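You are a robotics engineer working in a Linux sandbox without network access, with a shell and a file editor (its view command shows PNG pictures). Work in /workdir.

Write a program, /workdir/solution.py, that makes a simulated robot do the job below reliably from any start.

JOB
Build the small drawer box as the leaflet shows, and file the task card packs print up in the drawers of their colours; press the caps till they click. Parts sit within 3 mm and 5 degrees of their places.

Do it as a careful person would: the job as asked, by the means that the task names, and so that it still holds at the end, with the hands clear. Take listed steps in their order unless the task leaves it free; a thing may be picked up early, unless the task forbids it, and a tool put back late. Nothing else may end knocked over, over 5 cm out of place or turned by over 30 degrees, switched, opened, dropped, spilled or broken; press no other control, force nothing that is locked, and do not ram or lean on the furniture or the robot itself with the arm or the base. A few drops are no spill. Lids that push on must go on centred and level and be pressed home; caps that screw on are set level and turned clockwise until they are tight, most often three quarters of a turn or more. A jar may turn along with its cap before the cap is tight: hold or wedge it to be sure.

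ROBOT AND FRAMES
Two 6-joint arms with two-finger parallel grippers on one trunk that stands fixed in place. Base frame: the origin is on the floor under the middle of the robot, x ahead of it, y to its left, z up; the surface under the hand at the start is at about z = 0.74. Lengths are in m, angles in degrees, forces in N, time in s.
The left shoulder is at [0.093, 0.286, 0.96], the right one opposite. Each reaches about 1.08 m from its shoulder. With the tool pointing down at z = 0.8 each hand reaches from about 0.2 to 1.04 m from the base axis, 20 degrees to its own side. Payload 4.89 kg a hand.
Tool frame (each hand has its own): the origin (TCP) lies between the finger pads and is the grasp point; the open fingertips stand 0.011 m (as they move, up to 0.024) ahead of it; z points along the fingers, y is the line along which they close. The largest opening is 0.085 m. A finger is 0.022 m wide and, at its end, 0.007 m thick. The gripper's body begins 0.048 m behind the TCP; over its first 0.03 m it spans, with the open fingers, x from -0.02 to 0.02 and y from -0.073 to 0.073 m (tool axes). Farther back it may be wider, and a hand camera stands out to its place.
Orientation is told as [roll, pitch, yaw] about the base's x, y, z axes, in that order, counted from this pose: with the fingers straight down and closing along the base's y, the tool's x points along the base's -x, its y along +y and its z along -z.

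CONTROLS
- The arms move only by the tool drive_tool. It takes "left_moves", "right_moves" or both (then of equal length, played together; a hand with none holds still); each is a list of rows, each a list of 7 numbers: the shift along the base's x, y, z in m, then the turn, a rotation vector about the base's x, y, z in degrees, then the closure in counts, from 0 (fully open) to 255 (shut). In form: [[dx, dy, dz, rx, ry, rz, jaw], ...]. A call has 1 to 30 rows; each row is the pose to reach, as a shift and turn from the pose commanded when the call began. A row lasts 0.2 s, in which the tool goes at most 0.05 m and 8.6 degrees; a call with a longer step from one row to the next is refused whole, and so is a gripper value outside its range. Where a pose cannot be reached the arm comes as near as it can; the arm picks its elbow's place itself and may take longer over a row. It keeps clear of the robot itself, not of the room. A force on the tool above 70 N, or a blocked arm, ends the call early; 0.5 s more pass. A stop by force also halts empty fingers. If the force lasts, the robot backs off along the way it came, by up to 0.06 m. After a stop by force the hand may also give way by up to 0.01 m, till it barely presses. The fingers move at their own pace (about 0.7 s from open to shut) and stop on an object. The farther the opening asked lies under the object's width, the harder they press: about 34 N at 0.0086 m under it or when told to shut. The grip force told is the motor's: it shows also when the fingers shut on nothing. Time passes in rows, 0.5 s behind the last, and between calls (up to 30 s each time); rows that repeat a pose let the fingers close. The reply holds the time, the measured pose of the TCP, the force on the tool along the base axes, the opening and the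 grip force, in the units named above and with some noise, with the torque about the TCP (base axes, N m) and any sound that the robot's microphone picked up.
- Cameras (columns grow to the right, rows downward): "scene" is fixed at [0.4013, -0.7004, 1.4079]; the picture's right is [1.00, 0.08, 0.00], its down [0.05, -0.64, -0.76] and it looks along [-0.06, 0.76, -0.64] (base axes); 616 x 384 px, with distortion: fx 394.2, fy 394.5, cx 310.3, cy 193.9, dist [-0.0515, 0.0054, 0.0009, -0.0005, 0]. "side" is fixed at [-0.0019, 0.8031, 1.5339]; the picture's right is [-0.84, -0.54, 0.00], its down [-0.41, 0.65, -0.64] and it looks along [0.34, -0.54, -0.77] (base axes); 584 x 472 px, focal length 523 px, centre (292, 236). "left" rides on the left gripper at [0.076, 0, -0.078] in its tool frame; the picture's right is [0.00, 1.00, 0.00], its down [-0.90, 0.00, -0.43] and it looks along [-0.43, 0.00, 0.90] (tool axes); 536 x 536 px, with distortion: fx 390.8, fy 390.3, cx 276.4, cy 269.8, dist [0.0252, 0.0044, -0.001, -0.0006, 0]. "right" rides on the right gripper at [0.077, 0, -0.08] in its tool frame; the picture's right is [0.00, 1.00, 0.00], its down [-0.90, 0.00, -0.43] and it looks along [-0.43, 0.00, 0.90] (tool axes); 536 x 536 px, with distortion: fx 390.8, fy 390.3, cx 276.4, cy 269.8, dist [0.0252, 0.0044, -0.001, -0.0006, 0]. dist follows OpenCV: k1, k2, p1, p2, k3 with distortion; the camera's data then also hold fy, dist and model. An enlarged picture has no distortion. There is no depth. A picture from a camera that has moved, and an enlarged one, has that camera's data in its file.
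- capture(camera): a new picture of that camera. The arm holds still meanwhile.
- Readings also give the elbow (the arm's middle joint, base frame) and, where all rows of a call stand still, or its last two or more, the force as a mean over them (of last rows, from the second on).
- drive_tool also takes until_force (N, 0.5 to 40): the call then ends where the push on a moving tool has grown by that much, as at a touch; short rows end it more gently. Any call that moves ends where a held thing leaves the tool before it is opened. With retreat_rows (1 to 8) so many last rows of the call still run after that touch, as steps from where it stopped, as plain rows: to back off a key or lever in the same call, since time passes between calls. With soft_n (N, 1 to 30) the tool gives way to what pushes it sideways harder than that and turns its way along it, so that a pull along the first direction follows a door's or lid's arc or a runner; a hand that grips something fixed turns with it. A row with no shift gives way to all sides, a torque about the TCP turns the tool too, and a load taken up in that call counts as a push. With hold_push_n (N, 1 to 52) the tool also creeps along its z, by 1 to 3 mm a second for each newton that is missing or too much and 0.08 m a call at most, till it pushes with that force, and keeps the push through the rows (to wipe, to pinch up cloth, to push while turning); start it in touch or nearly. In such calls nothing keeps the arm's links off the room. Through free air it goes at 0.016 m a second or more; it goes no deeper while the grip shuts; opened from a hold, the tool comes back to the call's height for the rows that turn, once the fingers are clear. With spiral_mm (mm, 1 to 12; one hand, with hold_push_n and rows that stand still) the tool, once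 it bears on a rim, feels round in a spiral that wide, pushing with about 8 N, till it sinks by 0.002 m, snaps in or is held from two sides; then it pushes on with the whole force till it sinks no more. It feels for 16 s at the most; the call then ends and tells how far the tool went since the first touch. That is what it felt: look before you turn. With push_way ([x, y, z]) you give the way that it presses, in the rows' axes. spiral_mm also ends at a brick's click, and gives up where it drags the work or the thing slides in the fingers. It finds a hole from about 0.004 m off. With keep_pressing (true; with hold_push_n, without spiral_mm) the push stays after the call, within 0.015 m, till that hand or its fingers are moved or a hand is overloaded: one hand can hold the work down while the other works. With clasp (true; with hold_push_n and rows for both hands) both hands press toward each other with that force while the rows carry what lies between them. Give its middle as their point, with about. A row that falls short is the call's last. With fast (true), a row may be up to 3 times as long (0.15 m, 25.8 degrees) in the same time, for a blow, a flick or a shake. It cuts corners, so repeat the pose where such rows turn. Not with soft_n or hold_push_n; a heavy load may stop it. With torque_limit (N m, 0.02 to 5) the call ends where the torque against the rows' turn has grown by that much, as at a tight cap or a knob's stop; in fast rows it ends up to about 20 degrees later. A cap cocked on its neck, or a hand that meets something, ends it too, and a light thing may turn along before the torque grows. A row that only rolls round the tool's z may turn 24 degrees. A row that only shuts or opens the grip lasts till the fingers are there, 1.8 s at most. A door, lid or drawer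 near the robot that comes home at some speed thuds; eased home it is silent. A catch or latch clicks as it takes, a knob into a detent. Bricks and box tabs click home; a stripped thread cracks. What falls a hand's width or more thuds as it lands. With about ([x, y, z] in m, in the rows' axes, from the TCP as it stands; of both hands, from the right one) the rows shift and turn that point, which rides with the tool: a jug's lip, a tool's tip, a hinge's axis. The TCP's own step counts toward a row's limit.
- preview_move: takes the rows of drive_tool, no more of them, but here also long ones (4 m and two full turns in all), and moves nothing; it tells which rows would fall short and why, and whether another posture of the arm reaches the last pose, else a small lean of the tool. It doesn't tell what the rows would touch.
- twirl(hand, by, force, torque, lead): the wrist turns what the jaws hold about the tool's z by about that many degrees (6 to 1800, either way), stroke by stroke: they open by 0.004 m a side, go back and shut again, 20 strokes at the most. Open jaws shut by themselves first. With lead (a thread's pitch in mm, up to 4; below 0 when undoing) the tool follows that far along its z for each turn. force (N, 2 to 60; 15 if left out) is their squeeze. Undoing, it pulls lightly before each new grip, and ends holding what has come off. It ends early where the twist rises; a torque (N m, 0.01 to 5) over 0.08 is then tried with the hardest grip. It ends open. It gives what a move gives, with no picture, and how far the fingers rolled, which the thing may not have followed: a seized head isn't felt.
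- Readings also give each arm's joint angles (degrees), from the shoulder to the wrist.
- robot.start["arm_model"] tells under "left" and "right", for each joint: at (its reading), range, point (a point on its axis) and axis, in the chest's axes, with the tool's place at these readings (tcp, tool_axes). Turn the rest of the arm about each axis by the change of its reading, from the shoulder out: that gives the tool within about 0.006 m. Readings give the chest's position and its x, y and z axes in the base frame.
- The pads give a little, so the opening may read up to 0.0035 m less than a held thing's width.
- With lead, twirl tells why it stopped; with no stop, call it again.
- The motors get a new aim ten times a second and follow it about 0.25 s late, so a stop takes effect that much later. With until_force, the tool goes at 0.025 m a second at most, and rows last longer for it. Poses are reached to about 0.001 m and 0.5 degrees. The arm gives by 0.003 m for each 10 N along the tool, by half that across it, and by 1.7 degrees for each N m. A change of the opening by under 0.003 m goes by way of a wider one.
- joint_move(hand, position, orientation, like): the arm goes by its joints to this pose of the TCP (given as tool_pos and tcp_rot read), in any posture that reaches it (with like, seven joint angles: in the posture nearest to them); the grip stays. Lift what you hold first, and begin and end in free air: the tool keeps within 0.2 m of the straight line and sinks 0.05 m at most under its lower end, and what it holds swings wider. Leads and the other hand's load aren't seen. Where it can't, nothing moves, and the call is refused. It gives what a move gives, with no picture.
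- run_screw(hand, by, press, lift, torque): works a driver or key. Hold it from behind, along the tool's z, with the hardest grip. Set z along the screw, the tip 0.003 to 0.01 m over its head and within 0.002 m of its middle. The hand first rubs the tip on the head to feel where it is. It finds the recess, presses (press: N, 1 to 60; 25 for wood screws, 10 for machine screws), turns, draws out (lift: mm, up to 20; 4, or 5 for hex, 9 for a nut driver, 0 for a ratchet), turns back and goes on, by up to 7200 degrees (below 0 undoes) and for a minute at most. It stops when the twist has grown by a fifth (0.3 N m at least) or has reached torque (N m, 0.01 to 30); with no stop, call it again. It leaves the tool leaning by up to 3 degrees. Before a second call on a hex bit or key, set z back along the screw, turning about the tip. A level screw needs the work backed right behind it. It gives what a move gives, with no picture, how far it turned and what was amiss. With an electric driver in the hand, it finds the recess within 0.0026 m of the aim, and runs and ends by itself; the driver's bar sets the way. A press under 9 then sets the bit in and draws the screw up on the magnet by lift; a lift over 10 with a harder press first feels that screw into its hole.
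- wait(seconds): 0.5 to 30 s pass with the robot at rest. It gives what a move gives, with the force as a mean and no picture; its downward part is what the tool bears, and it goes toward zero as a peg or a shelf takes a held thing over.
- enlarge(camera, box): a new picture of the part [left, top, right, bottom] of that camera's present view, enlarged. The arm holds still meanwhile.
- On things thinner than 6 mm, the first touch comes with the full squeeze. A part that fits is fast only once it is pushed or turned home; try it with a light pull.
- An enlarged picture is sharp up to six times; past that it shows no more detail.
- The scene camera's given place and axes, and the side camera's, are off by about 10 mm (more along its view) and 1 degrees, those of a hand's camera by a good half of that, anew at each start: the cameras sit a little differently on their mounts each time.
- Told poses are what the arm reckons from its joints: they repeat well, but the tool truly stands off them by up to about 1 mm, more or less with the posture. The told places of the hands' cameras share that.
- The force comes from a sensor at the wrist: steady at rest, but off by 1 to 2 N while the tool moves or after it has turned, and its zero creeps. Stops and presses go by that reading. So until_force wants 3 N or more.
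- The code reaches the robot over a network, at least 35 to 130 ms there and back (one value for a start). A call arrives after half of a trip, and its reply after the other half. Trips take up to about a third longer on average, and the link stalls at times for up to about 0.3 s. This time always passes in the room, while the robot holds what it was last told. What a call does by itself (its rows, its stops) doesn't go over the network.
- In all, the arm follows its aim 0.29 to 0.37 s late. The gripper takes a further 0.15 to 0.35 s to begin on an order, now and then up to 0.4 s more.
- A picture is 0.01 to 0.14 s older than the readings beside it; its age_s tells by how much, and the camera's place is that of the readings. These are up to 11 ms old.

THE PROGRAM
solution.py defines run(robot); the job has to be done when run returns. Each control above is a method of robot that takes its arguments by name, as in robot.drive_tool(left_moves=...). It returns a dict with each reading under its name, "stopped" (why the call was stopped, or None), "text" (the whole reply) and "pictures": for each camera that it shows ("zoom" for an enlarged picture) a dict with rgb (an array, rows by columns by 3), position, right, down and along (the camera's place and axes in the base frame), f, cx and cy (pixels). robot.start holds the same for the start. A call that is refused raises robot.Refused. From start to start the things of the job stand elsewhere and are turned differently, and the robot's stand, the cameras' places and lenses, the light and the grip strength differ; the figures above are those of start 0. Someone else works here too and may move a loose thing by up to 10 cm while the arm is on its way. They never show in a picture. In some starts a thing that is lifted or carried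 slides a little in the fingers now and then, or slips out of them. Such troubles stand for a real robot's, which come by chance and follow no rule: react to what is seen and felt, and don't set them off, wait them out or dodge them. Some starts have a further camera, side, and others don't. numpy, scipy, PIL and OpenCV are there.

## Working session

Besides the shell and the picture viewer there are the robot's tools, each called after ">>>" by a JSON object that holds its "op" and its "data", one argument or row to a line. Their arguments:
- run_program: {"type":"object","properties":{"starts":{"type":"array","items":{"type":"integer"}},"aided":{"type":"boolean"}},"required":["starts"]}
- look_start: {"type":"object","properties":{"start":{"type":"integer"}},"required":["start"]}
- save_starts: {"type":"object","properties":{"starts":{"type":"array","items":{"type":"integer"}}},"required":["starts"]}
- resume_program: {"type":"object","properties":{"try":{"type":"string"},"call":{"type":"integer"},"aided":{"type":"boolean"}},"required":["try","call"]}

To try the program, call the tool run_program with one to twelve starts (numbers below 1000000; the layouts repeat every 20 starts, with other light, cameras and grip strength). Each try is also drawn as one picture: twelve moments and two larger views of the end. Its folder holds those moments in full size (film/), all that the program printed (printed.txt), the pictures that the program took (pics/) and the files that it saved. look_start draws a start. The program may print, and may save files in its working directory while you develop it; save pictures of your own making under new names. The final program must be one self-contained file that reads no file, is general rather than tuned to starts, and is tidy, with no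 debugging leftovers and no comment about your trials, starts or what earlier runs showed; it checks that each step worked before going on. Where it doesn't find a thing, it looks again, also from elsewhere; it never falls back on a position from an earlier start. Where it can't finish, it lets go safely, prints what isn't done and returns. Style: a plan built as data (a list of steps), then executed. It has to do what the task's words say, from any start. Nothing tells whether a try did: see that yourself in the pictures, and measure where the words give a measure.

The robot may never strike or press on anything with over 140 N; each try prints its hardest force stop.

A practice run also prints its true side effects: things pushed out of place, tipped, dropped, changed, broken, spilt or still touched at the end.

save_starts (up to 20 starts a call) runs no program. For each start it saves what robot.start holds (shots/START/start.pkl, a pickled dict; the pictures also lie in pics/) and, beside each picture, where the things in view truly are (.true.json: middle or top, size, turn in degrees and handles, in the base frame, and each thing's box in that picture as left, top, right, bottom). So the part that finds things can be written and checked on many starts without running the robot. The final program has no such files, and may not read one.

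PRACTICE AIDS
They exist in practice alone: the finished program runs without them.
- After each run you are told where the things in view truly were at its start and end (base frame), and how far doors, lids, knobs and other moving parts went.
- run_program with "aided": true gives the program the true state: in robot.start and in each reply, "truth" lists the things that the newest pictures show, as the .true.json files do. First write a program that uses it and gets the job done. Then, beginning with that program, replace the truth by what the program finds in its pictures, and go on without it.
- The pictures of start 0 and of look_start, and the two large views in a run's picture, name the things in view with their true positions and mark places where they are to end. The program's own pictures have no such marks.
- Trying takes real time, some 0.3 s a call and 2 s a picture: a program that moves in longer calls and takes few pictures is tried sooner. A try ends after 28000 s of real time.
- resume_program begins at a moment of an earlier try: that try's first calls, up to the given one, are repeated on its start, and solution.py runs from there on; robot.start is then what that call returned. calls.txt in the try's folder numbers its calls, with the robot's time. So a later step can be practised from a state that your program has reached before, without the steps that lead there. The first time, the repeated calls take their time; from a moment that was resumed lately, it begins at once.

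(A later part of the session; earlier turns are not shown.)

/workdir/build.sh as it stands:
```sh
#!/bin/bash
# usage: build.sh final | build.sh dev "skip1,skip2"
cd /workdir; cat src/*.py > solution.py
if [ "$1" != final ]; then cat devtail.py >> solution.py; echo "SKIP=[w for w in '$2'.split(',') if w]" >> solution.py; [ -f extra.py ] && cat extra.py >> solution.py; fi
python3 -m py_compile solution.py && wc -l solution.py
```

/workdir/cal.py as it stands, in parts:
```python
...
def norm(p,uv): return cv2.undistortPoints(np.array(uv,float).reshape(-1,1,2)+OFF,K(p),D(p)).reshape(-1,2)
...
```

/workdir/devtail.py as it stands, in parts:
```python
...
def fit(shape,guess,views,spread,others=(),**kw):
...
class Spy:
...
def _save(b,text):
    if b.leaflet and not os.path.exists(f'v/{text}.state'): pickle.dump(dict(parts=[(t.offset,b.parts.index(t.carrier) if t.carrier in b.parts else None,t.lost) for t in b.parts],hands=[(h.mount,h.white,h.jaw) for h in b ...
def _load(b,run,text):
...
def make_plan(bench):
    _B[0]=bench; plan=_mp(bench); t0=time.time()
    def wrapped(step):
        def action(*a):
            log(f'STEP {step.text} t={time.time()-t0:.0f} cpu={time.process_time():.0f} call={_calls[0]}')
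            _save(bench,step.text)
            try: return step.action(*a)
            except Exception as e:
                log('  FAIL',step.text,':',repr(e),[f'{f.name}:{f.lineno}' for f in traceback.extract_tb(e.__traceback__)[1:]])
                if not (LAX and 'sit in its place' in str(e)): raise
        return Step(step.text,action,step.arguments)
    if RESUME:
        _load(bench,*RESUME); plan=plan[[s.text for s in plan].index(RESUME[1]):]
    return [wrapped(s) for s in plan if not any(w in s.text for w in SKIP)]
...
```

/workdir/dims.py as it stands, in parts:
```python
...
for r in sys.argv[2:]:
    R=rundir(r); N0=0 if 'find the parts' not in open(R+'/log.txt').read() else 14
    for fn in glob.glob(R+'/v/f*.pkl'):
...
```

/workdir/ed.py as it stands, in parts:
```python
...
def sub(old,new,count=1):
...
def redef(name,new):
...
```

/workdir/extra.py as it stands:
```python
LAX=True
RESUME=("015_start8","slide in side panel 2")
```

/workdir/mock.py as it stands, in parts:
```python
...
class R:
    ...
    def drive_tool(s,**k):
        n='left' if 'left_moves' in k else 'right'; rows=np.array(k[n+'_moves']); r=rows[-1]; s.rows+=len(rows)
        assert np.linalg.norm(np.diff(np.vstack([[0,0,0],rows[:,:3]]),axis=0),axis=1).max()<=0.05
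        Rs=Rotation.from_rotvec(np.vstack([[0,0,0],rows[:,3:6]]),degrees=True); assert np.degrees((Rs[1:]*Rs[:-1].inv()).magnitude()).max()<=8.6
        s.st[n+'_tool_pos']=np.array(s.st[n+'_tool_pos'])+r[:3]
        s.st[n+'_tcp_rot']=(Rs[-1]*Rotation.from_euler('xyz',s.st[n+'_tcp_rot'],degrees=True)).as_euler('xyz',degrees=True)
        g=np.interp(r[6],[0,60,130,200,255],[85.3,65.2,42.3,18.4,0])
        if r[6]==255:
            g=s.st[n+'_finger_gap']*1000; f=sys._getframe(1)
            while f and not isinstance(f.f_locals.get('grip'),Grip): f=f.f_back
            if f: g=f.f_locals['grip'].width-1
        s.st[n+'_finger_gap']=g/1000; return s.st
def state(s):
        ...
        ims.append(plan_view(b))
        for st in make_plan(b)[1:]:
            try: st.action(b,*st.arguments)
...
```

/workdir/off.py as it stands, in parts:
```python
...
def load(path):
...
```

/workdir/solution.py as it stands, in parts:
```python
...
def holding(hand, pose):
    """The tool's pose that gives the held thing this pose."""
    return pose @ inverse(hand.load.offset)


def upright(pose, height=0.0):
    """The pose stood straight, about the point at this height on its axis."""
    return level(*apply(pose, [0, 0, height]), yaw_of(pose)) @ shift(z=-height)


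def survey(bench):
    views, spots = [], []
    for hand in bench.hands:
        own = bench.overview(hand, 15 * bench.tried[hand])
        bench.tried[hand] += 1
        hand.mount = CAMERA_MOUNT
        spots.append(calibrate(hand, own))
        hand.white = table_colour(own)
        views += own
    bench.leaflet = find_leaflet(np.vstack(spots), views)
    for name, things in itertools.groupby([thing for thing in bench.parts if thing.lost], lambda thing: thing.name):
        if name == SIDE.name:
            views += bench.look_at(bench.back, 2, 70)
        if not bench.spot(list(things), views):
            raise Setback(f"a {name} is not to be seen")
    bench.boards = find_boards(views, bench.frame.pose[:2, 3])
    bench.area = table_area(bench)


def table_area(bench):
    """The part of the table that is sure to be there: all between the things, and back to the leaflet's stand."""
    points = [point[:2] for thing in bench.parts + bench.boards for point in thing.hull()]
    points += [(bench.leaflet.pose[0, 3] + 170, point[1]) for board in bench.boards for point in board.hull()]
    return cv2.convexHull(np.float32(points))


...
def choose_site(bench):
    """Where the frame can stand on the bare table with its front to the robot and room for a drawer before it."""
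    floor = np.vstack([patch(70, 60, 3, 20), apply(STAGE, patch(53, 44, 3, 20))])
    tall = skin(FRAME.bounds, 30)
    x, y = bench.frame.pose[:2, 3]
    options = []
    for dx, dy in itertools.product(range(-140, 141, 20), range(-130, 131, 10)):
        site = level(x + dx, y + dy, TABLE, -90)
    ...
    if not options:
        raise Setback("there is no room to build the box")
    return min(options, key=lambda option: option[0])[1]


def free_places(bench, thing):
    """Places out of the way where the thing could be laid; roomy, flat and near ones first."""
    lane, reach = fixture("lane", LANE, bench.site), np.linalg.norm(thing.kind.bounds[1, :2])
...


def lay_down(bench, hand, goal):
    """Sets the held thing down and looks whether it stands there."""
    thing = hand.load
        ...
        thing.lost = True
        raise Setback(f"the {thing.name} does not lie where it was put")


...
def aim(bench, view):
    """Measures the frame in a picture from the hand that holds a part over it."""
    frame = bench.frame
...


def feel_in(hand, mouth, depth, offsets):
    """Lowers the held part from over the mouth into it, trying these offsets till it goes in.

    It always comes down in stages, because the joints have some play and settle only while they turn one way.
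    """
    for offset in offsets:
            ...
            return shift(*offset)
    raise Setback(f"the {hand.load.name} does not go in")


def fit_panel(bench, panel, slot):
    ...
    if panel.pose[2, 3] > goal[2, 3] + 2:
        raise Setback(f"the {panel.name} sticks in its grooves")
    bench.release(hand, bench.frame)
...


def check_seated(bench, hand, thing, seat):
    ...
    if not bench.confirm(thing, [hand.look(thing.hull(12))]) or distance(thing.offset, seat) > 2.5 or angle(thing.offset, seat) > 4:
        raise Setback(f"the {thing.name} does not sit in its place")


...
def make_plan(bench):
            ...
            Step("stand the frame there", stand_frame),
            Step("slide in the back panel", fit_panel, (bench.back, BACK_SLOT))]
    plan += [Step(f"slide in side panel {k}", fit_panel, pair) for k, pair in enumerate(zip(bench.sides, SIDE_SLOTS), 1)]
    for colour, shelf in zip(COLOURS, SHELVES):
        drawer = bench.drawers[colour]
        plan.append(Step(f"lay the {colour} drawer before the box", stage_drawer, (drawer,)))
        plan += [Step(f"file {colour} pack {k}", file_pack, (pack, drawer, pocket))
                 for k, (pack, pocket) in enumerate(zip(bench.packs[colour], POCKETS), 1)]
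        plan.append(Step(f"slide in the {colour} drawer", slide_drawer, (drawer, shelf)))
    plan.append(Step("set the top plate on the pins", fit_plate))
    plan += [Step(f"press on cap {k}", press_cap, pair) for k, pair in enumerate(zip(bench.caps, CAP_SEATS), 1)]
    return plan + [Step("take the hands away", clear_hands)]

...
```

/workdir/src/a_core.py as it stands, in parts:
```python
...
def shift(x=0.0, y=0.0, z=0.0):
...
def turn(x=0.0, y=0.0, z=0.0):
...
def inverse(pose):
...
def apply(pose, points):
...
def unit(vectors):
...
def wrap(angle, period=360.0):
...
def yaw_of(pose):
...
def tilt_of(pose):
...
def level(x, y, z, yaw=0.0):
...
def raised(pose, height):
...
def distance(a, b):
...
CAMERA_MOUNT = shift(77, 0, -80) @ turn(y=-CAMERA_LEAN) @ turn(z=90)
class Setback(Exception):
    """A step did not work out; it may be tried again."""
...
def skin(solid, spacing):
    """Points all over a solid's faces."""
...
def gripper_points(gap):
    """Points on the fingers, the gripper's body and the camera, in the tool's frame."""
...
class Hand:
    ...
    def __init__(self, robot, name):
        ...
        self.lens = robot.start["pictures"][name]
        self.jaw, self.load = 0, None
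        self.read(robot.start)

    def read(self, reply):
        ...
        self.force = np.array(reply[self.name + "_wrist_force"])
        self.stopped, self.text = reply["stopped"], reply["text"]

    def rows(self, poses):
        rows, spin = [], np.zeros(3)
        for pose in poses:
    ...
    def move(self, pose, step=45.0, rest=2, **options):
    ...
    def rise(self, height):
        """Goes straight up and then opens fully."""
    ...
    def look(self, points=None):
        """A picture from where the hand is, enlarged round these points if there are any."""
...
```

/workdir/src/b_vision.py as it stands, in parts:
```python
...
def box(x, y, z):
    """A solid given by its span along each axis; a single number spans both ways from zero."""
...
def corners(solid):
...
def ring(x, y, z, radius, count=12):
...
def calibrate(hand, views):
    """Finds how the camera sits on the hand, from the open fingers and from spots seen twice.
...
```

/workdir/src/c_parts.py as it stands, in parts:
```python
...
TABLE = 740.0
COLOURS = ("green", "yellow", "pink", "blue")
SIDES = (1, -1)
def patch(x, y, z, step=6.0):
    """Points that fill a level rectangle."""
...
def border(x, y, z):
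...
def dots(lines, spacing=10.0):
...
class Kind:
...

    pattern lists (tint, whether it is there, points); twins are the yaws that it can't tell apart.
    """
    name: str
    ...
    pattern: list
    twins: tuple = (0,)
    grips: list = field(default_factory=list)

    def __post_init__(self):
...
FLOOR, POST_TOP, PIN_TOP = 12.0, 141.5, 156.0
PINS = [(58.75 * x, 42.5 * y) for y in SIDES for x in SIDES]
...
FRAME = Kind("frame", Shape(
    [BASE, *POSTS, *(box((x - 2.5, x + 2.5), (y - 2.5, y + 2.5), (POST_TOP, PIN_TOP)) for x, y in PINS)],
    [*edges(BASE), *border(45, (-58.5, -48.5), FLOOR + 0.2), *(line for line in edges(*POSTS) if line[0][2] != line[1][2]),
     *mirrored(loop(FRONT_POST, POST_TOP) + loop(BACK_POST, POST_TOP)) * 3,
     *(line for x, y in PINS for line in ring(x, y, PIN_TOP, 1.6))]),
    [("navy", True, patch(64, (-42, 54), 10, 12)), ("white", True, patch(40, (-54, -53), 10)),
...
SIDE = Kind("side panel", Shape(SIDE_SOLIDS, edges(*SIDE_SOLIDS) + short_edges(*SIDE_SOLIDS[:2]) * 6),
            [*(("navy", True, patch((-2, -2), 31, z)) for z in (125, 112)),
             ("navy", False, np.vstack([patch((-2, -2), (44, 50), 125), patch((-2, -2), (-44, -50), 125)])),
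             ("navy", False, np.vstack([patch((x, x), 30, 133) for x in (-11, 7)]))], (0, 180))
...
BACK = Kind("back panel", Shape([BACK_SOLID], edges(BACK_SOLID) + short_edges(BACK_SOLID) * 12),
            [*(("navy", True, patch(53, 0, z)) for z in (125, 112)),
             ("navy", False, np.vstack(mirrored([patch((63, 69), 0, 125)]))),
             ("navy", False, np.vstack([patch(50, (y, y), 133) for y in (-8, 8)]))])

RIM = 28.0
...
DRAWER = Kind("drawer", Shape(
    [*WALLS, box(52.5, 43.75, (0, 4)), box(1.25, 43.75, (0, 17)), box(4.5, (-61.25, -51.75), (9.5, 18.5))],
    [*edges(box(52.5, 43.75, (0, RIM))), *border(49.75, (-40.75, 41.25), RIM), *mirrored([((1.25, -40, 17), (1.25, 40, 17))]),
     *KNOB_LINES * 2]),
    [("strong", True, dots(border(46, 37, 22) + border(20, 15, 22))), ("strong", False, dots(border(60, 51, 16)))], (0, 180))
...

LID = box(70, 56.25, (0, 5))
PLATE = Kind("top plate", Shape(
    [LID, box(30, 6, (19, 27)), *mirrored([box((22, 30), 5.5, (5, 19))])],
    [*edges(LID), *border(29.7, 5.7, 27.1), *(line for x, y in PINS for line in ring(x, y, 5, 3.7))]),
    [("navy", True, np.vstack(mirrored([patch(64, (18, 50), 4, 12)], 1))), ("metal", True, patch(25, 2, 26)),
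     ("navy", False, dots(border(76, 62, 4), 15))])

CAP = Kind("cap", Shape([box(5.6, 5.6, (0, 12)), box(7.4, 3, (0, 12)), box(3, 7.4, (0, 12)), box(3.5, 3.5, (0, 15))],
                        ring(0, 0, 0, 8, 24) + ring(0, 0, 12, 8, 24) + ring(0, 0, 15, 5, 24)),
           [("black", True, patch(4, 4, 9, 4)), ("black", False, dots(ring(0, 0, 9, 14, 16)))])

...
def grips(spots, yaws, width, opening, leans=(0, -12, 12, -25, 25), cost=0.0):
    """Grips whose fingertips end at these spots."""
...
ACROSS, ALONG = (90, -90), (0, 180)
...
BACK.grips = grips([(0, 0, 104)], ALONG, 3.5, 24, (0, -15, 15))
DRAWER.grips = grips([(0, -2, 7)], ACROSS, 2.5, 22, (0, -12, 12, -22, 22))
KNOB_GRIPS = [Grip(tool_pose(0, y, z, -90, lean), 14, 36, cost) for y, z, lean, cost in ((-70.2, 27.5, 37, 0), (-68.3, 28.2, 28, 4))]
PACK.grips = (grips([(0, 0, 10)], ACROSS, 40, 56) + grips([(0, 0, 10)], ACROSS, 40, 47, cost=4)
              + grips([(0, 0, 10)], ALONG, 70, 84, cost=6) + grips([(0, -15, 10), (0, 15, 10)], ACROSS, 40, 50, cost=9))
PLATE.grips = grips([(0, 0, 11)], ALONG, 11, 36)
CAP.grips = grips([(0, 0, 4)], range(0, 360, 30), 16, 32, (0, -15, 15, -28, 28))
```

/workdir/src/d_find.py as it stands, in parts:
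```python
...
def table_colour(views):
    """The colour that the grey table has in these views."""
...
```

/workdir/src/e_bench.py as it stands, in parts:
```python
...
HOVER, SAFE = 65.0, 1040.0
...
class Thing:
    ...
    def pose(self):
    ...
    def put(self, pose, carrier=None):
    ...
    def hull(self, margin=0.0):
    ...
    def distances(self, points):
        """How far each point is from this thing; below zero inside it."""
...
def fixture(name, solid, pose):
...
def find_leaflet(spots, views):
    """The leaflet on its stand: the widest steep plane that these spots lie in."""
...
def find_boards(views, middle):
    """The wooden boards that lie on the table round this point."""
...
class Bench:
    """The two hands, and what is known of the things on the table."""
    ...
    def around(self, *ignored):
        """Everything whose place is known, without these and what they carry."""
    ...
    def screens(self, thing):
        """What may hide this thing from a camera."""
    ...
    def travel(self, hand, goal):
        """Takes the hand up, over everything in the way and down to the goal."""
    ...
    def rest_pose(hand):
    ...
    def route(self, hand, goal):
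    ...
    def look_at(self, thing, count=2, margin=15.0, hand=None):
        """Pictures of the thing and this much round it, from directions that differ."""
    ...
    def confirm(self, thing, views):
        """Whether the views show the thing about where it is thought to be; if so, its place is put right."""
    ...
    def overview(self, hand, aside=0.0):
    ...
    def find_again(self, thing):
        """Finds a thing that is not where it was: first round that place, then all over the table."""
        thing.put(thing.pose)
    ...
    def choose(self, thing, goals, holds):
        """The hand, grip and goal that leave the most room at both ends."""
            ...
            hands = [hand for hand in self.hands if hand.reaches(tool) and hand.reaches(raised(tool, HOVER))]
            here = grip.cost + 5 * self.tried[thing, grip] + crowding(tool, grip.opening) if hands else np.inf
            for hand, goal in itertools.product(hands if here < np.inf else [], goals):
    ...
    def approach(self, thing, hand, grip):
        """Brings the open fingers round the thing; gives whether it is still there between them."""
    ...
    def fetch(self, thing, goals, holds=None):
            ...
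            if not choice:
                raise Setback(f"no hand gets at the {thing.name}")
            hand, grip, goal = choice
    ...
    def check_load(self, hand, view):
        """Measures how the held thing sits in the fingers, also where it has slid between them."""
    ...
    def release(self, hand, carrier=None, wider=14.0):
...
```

```bash
cd /workdir && python3 - <<'EOF'
from ed import *
sub('LID = box(70, 56.25, (0, 5))','LID = box(70, 56, (0, 5))')
sub('box(30, 6, (19, 27))','box(30, 6, (19, 26))')
sub('*border(29.7, 5.7, 27.1), *(line for x, y in PINS for line in ring(x, y, 5, 3.7))','*border(30, 6, 26), *(line for x, y in PINS for line in ring(x, y, 5, 3.9))')
sub('PLATE.grips = grips([(0, 0, 11)], ALONG, 11, 36)','PLATE.grips = grips([(0, 0, 11)], ALONG, 12, 36)')
sub('border(45, (-58.5, -48.5), FLOOR + 0.2)','border(45, (-58.1, -48.9), FLOOR + 0.2)')
sub('''DRAWER.grips = grips([(0, -2, 7)], ACROSS, 2.5, 22, (0, -12, 12, -22, 22))
''','''DRAWER.grips = (grips([(0, -2, 7)], ACROSS, 2.5, 22, (0, -12, 12, -22, 22))
                + grips([(x, y, 10) for x in (-20, 20) for y in (-42.25, 42.4)], ALONG, 3, 22, cost=6))
''')
sub('''    pattern lists (tint, whether it is there, points); twins are the yaws that it can't tell apart.
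''','''    pattern lists (tint, whether it is there, points); twins are the yaws that the pattern can't tell apart,
    and the part itself is the same again after a turn by period.
''')
sub('''    twins: tuple = (0,)
''','''    twins: tuple = (0,)
    period: int = 360
''')
sub('''for y in (-8, 8)]))])''','''for y in (-8, 8)]))], period=180)''')
sub('''dots(border(76, 62, 4), 15))])''','''dots(border(76, 62, 4), 15))], period=180)''')
sub('''dots(ring(0, 0, 9, 14, 16)))])''','''dots(ring(0, 0, 9, 14, 16)))], period=30)''')
sub('''        self.jaw, self.load = 0, None
''','''        self.jaw, self.load, self.source, self.clicks = 0, None, None, 0
''')
sub('''        self.stopped, self.text = reply["stopped"], reply["text"]
''','''        self.stopped, self.text = reply["stopped"], reply["text"]
        heard = str(reply.get("heard"))
        self.clicks += heard.count("snap") - heard.count("pop")
''')
redef('fetch','''
    def take(self, thing, goals, holds):
        """Grips the thing so that it can go to one of the goals; gives the hand and that goal, if there are such."""
        choice = self.choose(thing, goals, holds)
        if not choice:
            return None
        hand, grip, goal = choice
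        self.tried[thing, grip] += 1
        if not self.approach(thing, hand, grip):
            self.lose(thing, "is not where it was seen")
        hand.grip(0)
        if abs(hand.gap - grip.width + 1) > 3.5:
            hand.grip(grip.opening)
            hand.rise(HOVER)
            self.lose(thing, "is not between the fingers")
        seen = apply(inverse(hand.pose), (thing.pose @ grip.pose)[:3, 3])
        thing.put(hand.pose @ shift(seen[0]) @ inverse(grip.pose), hand)
        hand.load, hand.source = thing, hand.pose
        return hand, goal

    def lose(self, thing, why):
        thing.lost = True
        raise Setback(f"the {thing.name} {why}")
''')
sub('grip.cost + 5 * self.tried[thing, grip]','grip.cost + 2 * self.tried[thing, grip] ** 2')
EOF
cat > src/f_job.py <<'EOF'


# ---------------------------------------------------------------- places

STAGE = shift(y=-132)
LANE = box(92, (-215, 78), (0, 30))
BACK_SLOT = shift(0, 47.5, FLOOR)
SIDE_SLOTS = (shift(58.75, 0, FLOOR), level(-58.75, 0, FLOOR, 180))
SHELVES = [shift(z=FLOOR + 33 * k) for k in range(len(COLOURS))]
POCKETS = [shift(25.5 * side, 0, 4) for side in SIDES]
PLATE_SEAT = shift(z=POST_TOP)
CAP_SEATS = [shift(x, y, POST_TOP + 5.5) for x, y in PINS]


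def holding(hand, pose):
    """The tool's pose that gives the held thing this pose."""
    return pose @ inverse(hand.load.offset)


def upright(pose, height=0.0):
    """The pose stood straight, about the point at this height on its axis."""
    return level(*apply(pose, [0, 0, height]), yaw_of(pose)) @ shift(z=-height)


def turns(thing, pose):
    """All the poses in which the thing is the same as in this one."""
    return [pose @ turn(z=yaw) for yaw in range(0, 360, thing.kind.period)]


def lies_at(thing, pose, slack=2.6, swing=4.5):
    error = inverse(pose) @ thing.pose
    twist = 0 if thing.kind is CAP else wrap(yaw_of(error), thing.kind.period)
    return (np.linalg.norm(apply(error, thing.kind.middle) - thing.kind.middle) < slack
            and np.hypot(tilt_of(error), twist) < swing)


def table_area(bench):
    """The part of the table that is sure to be there: all between the things, and back to the leaflet's stand."""
    points = [point[:2] for thing in bench.parts + bench.boards for point in thing.hull()]
    points += [(bench.leaflet.pose[0, 3] + 170, point[1]) for board in bench.boards for point in board.hull()]
    return cv2.convexHull(np.float32(points))


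def on_table(bench, points):
    return all(cv2.pointPolygonTest(bench.area, point[:2].tolist(), False) >= 0 for point in points)


def in_lane(bench, site):
    lane = fixture("lane", LANE, site)
    return [thing for thing in bench.parts if thing is not bench.frame and not thing.carrier
            and lane.distances(apply(thing.pose, skin(thing.kind.bounds, 15))).min() < 0]


def choose_site(bench):
    """Where the frame can stand on the bare table with its front to the robot and room for a drawer before it."""
    floor = np.vstack([patch(70, 60, 3, 20), apply(STAGE, patch(53, 44, 3, 20))])
    tall = skin(FRAME.bounds, 30)
    x, y = bench.frame.pose[:2, 3]
    options = []
    for dx, dy in itertools.product(range(-140, 141, 20), range(-130, 131, 10)):
        site = level(x + dx, y + dy, TABLE, -90)
        flat = min([50, *(board.distances(apply(site, floor)).min() for board in bench.boards)])
        room = min(thing.distances(apply(site, tall)).min() for thing in (bench.leaflet, bench.back, *bench.sides))
        if flat > 10 and room > 25 and on_table(bench, apply(site @ STAGE, corners(box(50, 30, 0)))):
            options.append((len(in_lane(bench, site)) - min(flat, 30) / 15 - min(room, 70) / 25 - site[0, 3] / 200, site))
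    if not options:
        raise Setback("there is no room to build the box")
    return min(options, key=lambda option: option[0])[1]


def free_places(bench, thing):
    """Places out of the way where the thing could be laid; roomy, flat and near ones first."""
    lane, reach = fixture("lane", LANE, bench.site), np.linalg.norm(thing.kind.bounds[1, :2])
    low, high = bench.area[:, 0].min(axis=0), bench.area[:, 0].max(axis=0)
    spots = patch((low[0], high[0]), (low[1], high[1]), TABLE + 10, 12)
    rooms = np.min([other.distances(spots) - 30 * (other.hull()[:, 2].max() > TABLE + 60)
                    for other in (lane, *bench.around(thing, *bench.boards))], axis=0) - reach
    options = []
    for spot, room in zip(spots[rooms > 2], rooms[rooms > 2]):
        if on_table(bench, dots(ring(*spot, reach), 50)):
            rim = dots(ring(*spot[:2], TABLE + 3, max(reach, 40)), 20)
            on_board = np.any([board.distances(rim) < 0 for board in bench.boards] or [[False]], axis=0)
            cramped = min(np.linalg.norm(spot[:2] - hand.base) for hand in bench.hands) < 295
            cost = np.linalg.norm(spot - thing.pose[:3, 3]) / 15 - min(room, 25) + 25 * (on_board.any() != on_board.all()) + 25 * cramped
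            options.append((cost, level(*spot[:2], TABLE + 6 * on_board.any(), yaw_of(thing.pose))))
    places = []
    for _, place in sorted(options, key=lambda option: option[0]):
        if len(places) < 3 and all(distance(place, other) > 20 for other in places):
            places.append(place)
    return [place @ turn(z=yaw) for place in places for yaw in (0, 90, 180, 270)]


# ---------------------------------------------------------------- carrying

def holds_on(bench, thing):
    """The grips that are free on the thing as it is."""
    filled = thing.kind is DRAWER and any(other.carrier is thing for other in bench.parts)
    return KNOB_GRIPS if filled else thing.kind.grips


def lift(hand):
    hand.move(raised(hand.pose, 30), step=12, rest=0)


def lay_down(bench, hand, goal):
    """Sets the held thing down and looks whether it stands there."""
    thing = hand.load
    bench.travel(hand, holding(hand, raised(goal, 30)))
    bench.check_load(hand, hand.look(thing.hull(10)))
    hand.move(holding(hand, raised(goal, 12)), rest=1)
    hand.move(holding(hand, raised(goal, -1.5)), step=3, until_force=6)
    bench.release(hand)
    thing.put(goal)
    hand.rise(HOVER)
    if not bench.confirm(thing, [hand.look(thing.hull(12))]):
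        bench.lose(thing, "does not lie where it was put")


def lay_aside(bench, thing):
    taken = bench.take(thing, free_places(bench, thing), holds_on(bench, thing))
    if not taken:
        raise Setback(f"no hand gets at the {thing.name}")
    lift(taken[0])
    lay_down(bench, *taken)


def fetch(bench, thing, goals):
    """Lifts the thing so that it can go to one of the goals, by way of a free place if need be."""
    taken = bench.take(thing, goals, holds_on(bench, thing))
    if not taken and thing.kind not in (SIDE, BACK):
        lay_aside(bench, thing)
        taken = bench.take(thing, goals, holds_on(bench, thing))
    if not taken:
        bench.lose(thing, "is out of reach")
    lift(taken[0])
    return taken


def clear_lane(bench, site, wanted):
    for thing in in_lane(bench, site):
        if thing is not wanted:
            lay_aside(bench, thing)


def measure_frame(bench, hand=None):
    frame = bench.frame
    if not bench.confirm(frame, bench.look_at(frame, hand=hand)):
        bench.lose(frame, "is not where it was")
    frame.put(upright(frame.pose, 70))


def prepare(bench, thing, goals):
    """Measures the frame with the hand that is going to bring this thing to it."""
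    choice = bench.choose(thing, goals, holds_on(bench, thing))
    measure_frame(bench, choice and choice[0])


def aim(bench, view):
    """Measures the frame in a picture from the hand that holds a part over it."""
    frame = bench.frame
    found = fit(FRAME.shape, frame.pose, [view], (1.5, 1.5, 0.5, 0.2, 0.2, 0.7), bench.screens(frame), axes=PLATE_SEAT)
    if found.support < 0.6:
        bench.lose(frame, "is not where it was")
    frame.put(upright(found.pose, POST_TOP))


def feel_in(hand, mouth, depth, offsets):
    """Lowers the held part from over the mouth into it, trying these offsets till it goes in.

    It always comes down in stages, because the joints have some play and settle only while they turn one way.
    """
    for offset in offsets:
        place = mouth @ shift(*offset)
        hand.move(holding(hand, raised(place, 14)), step=5, rest=0, until_force=10)
        for height in (7, 2):
            hand.move(holding(hand, raised(place, height)), step=5, rest=0, until_force=8)
        hand.move(holding(hand, raised(place, -depth)), step=1.2, rest=1, until_force=5)
        if not hand.stopped:
            return shift(*offset)
    raise Setback(f"the {hand.load.name} does not go in")


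def leave_seated(bench, hand, carrier, seat, wider=14.0):
    """Lets go of the held thing in its seat and measures how it sits."""
    thing = hand.load
    bench.release(hand, carrier, wider)
    thing.offset = seat
    hand.rise(HOVER)
    check_seated(bench, thing, seat, [hand.look(thing.hull(12))])


def check_seated(bench, thing, seat, views):
    """Checks the thing in these views and, where they leave a doubt, along with its carrier in new ones."""
    if bench.confirm(thing, views) and lies_at(thing, thing.carrier.pose @ seat):
        return
    thing.offset = seat
    views = bench.look_at(thing, 3, 30)
    bench.confirm(thing.carrier, views)
    if not bench.confirm(thing, views):
        bench.lose(thing, "is not to be seen in its place")
    if not lies_at(thing, thing.carrier.pose @ seat):
        raise Setback(f"the {thing.name} does not sit in its place")


# ---------------------------------------------------------------- the steps

def put_back(bench):
    """Sets down what a hand still holds where it came from."""
    for hand in bench.hands:
        if hand.load:
            thing = hand.load
            if hand.gap > 1:
                bench.travel(hand, raised(hand.source, 50))
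                hand.move(raised(hand.source, -1), step=4, until_force=8)
            bench.release(hand)
            thing.lost = True
            hand.rise(HOVER)


def hands_empty(bench):
    return not any(hand.load for hand in bench.hands)


def survey(bench):
    views, spots = [], []
    for hand in bench.hands:
        own = bench.overview(hand, 15 * bench.tried[hand])
        bench.tried[hand] += 1
        hand.mount = CAMERA_MOUNT
        spots.append(calibrate(hand, own))
        hand.white = table_colour(own)
        views += own
    bench.leaflet = find_leaflet(np.vstack(spots), views)
    for name, things in itertools.groupby([thing for thing in bench.parts if thing.lost], lambda thing: thing.name):
        if name == SIDE.name:
            views += bench.look_at(bench.back, 2, 70)
        if not bench.spot(list(things), views):
            raise Setback(f"a {name} is not to be seen")
    bench.boards = find_boards(views, bench.frame.pose[:2, 3])
    bench.area = table_area(bench)
    bench.site = choose_site(bench)


def surveyed(bench):
    return bench.site is not None


def find_strays(bench):
    for thing in bench.parts:
        if thing.lost:
            bench.find_again(thing)


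def all_found(bench):
    return not any(thing.lost for thing in bench.parts)


def stand_frame(bench):
    clear_lane(bench, bench.site, bench.frame)
    lay_down(bench, *fetch(bench, bench.frame, [bench.site]))


def frame_stands(bench):
    in_use = any(thing.carrier is bench.frame for thing in bench.parts)
    return surveyed(bench) and lies_at(bench.frame, bench.site, *((120, 25) if in_use else (8, 4)))


def fit_panel(bench, panel, slot):
    if panel.kind is BACK:
        prepare(bench, panel, turns(panel, bench.frame.pose @ slot))
    hand, goal = fetch(bench, panel, turns(panel, bench.frame.pose @ slot))
    slot = inverse(bench.frame.pose) @ goal
    # Outside the frame the panel's near end stands out against the light table.
    bench.travel(hand, holding(hand, bench.frame.pose @ shift(*24 * unit(slot[:2, 3]), PIN_TOP + 4) @ slot))
    ends = panel.hull(7)
    bench.check_load(hand, hand.look(ends[apply(inverse(hand.pose), ends)[:, 0] > 0]))
    aim(bench, hand.look())
    goal = bench.frame.pose @ slot
    hand.move(holding(hand, raised(goal, PIN_TOP - 4)))
    offsets = [(0, 0), (0.6, 0), (-0.6, 0), (0, 0.9), (0, -0.9), (1.2, 0), (-1.2, 0), (0.6, 0.9), (-0.6, -0.9), (-0.6, 0.9), (0.6, -0.9)]
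    goal = goal @ feel_in(hand, raised(goal, POST_TOP - FLOOR), 7, offsets if panel.kind is SIDE else [o[::-1] for o in offsets])
    hand.move(holding(hand, raised(goal, 4)), step=5, rest=0, until_force=15)
    hand.move(holding(hand, raised(goal, -5)), step=1.5, until_force=6)
    if panel.pose[2, 3] > goal[2, 3] + 3:
        raise Setback(f"the {panel.name} sticks in its grooves")
    leave_seated(bench, hand, bench.frame, slot)


def in_frame(bench, thing, seat):
    return thing.carrier is bench.frame and not thing.lost and lies_at(thing, bench.frame.pose @ seat)


def stage_drawer(bench, drawer):
    clear_lane(bench, bench.frame.pose, drawer)
    lay_down(bench, *fetch(bench, drawer, [bench.frame.pose @ STAGE]))


def staged(bench, drawer):
    return not drawer.lost and (drawer.carrier is bench.frame or lies_at(drawer, bench.frame.pose @ STAGE, 20, 6))


def file_pack(bench, pack, drawer):
    others = [other.pose for other in bench.parts if other.carrier is drawer and other is not pack]
    pocket = max(POCKETS, key=lambda place: min((distance(drawer.pose @ place, other) for other in others), default=0))
    hand, goal = fetch(bench, pack, [raised(drawer.pose @ pocket, RIM)])
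    bench.travel(hand, holding(hand, raised(goal, 15)))
    view = hand.look()
    bench.check_load(hand, view)
    if not bench.confirm(drawer, [view]):
        bench.lose(drawer, "is not where it was")
    tool = holding(hand, upright(drawer.pose) @ pocket)
    tool = raised(tool, drawer.pose[2, 3] + RIM + 1 - apply(tool, gripper_points(round(hand.gap)))[:, 2].min())
    hand.move(raised(tool, 16), rest=1)
    hand.move(tool, step=4, until_force=5)
    if hand.stopped and distance(hand.pose, tool) > 2:
        bench.lose(drawer, "is in the way of the pack")
    leave_seated(bench, hand, drawer, pocket, 9)


def filed(bench, pack, drawer):
    return pack.carrier is drawer and not pack.lost and any(lies_at(pack, drawer.pose @ pocket, 3, 5) for pocket in POCKETS)


def enter_drawer(bench, drawer, shelf):
    """Brings the drawer's back end onto its runners; gives the hand and where the drawer is to end."""
    prepare(bench, drawer, [bench.frame.pose @ shelf @ shift(y=-110)])
    goal = bench.frame.pose @ shelf
    hand, _ = fetch(bench, drawer, [goal @ shift(y=-110)])
    hand.move(holding(hand, goal @ shift(0, -125, 3)), step=20)
    bench.check_load(hand, hand.look())
    for x, z in ((0, 1), (0, 1.8), (0, 0.3), (0.9, 1), (-0.9, 1), (0, 2.6)):
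        way = goal @ shift(x, 0, z)
        for y in (-104, -97, -93):
            hand.move(holding(hand, way @ shift(y=y)), step=10, rest=0)
        hand.move(holding(hand, way @ shift(y=-78)), step=2, until_force=3)
        if not hand.stopped:
            return hand, way
    hand.move(holding(hand, goal @ shift(0, -125, 3)), step=10)
    raise Setback(f"the {drawer.name} catches at the opening")


def slide_drawer(bench, drawer, shelf):
    if drawer.carrier is bench.frame:
        taken = bench.take(drawer, [drawer.pose], KNOB_GRIPS)
        if not taken:
            raise Setback(f"no hand gets at the {drawer.name}")
        hand, way = taken[0], bench.frame.pose @ shelf
    else:
        hand, way = enter_drawer(bench, drawer, shelf)
    hand.move(holding(hand, way), step=4, until_force=8)
    bench.release(hand, bench.frame)
    hand.move(shift(*-25 * way[:3, 1]) @ raised(hand.pose, 10), step=15, rest=0)
    hand.rise(HOVER)
    view = hand.look()
    bench.confirm(bench.frame, [view])
    check_seated(bench, drawer, shelf, [view])


def fit_plate(bench, plate, seat):
    prepare(bench, plate, turns(plate, bench.frame.pose @ seat))
    hand, goal = fetch(bench, plate, turns(plate, bench.frame.pose @ seat))
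    seat = inverse(bench.frame.pose) @ goal
    bench.travel(hand, holding(hand, raised(goal, 32)))
    bench.check_load(hand, hand.look())
    goal = goal @ feel_in(hand, raised(goal, PIN_TOP - POST_TOP), 7, [(0, 0), (1.5, 0), (-1.5, 0), (0, 1.5), (0, -1.5)])
    hand.move(holding(hand, raised(goal, -3)), step=2, until_force=8)
    leave_seated(bench, hand, bench.frame, seat)


def press_cap(bench, cap, seat):
    hand, goal = fetch(bench, cap, turns(cap, raised(bench.frame.pose @ seat, 10)))
    seat = inverse(bench.frame.pose) @ raised(goal, -10)
    # Held a little away from the camera, the cap leaves its pin in view.
    bench.travel(hand, holding(hand, raised(goal, 18)) @ shift(x=-14))
    bench.check_load(hand, hand.look(cap.hull(10)))
    aim(bench, hand.look())
    goal, clicks = bench.frame.pose @ seat, hand.clicks
    goal = goal @ feel_in(hand, raised(goal, PIN_TOP - seat[2, 3]), 5, [(0, 0), (1.4, 0), (-1.4, 0), (0, 1.4), (0, -1.4)])
    for push in (14, 8, 8):
        hand.move(holding(hand, raised(goal, -12)), step=1, until_force=push)
        if hand.clicks > clicks:
            leave_seated(bench, hand, bench.frame, seat)
            return
    raise Setback("the cap does not click")


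def clear_hands(bench):
    for hand in sorted(bench.hands, key=lambda hand: hand.pose[2, 3]):
        bench.route(hand, bench.rest_pose(hand))


def hands_clear(bench):
    return all(distance(hand.pose, bench.rest_pose(hand)) < 30 for hand in bench.hands)


# ---------------------------------------------------------------- the plan

TRIES, ROUNDS = 5, 150


@dataclass(eq=False)
class Step:
    """What to do, and how to tell that it is done."""
    text: str
    action: object
    done: object
    arguments: tuple = ()


def make_plan(bench):
    plan = [Step("free the hands", put_back, hands_empty),
            Step("find the parts", survey, surveyed),
            Step("find what has moved", find_strays, all_found),
            Step("stand the frame with its front to the robot", stand_frame, frame_stands),
            Step("slide in the back panel", fit_panel, in_frame, (bench.back, BACK_SLOT))]
    plan += [Step(f"slide in side panel {k}", fit_panel, in_frame, pair) for k, pair in enumerate(zip(bench.sides, SIDE_SLOTS), 1)]
    for colour, shelf in zip(COLOURS, SHELVES):
        drawer = bench.drawers[colour]
        plan.append(Step(f"lay the {colour} drawer before the box", stage_drawer, staged, (drawer,)))
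        plan += [Step(f"file {colour} pack {k}", file_pack, filed, (pack, drawer)) for k, pack in enumerate(bench.packs[colour], 1)]
        plan.append(Step(f"slide in the {colour} drawer", slide_drawer, in_frame, (drawer, shelf)))
    plan.append(Step("set the top plate on the pins", fit_plate, in_frame, (bench.plate, PLATE_SEAT)))
    plan += [Step(f"press on cap {k}", press_cap, in_frame, pair) for k, pair in enumerate(zip(bench.caps, CAP_SEATS), 1)]
    return plan + [Step("take the hands away", clear_hands, hands_clear)]


def run(robot):
    """Always does the first step of the plan that is not done, so a mishap leads back to the step that mends it."""
    def open_steps():
        return [step for step in plan if not step.done(bench, *step.arguments)]

    def attempt(step):
        try:
            step.action(bench, *step.arguments)
        except (Setback, robot.Refused) as setback:
            print(f"While trying to {step.text}: {setback}.")
        return step.done(bench, *step.arguments)

    bench = Bench(robot)
    plan, failures = make_plan(bench), Counter()
    for _ in range(ROUNDS):
        step = next(iter(open_steps()), None)
        if not step or failures[step] == TRIES:
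            break
        failures[step] = 0 if attempt(step) else failures[step] + 1
    for step in (plan[0], plan[-1]):
        if step in open_steps():
            attempt(step)
    print("\n".join(f"Not done: {step.text}." for step in open_steps()) or "The box is built and the packs are filed.")
EOF
python3 - <<'EOF'
s=open('/workdir/devtail.py').read()
s=s.replace("        return Step(step.text,action,step.arguments)","        return Step(step.text,action,step.done,step.arguments)")
s=s.replace("_load(bench,*RESUME); plan=plan[[s.text for s in plan].index(RESUME[1]):]","_load(bench,*RESUME)")
s=s.replace("_save(bench,step.text)","_save(bench,_calls[0])").replace("if b.leaflet and not os","if b.site is not None and not any(h.load for h in b.hands) and not os")
open('/workdir/devtail.py','w').write(s)
s=open('/workdir/mock.py').read()
s=s.replace("for st in make_plan(b)[1:]:","for st in make_plan(b)[3:]:").replace("s.st[n+'_finger_gap']=g/1000; return s.st","s.st[n+'_finger_gap']=g/1000; s.st['heard']='snap' if k.get('until_force')==14 else None; return s.st")
open('/workdir/mock.py','w').write(s)
EOF
echo > extra.py; ./build.sh dev; (python3 mock.py 0 1 2 3 4 & python3 mock.py 5 6 7 8 9; wait)
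```

```text
1657 solution.py
5 ['green pack'] rows 2777 cpu 8
6 ['pink pack'] rows 2699 cpu 6
7 ['green drawer', 'blue pack', 'cap'] rows 2823 cpu 10
8 ['green pack'] rows 2673 cpu 7
9 ['green pack', 'cap'] rows 2806 cpu 10
0 ['pink pack', 'blue pack', 'cap'] rows 2908 cpu 10
1 ['yellow pack', 'blue pack'] rows 2747 cpu 8
2 ['green pack', 'yellow pack', 'cap'] rows 2918 cpu 10
3 ['green pack', 'blue pack'] rows 2919 cpu 8
4 ['pink drawer', 'blue pack'] rows 2602 cpu 6
```

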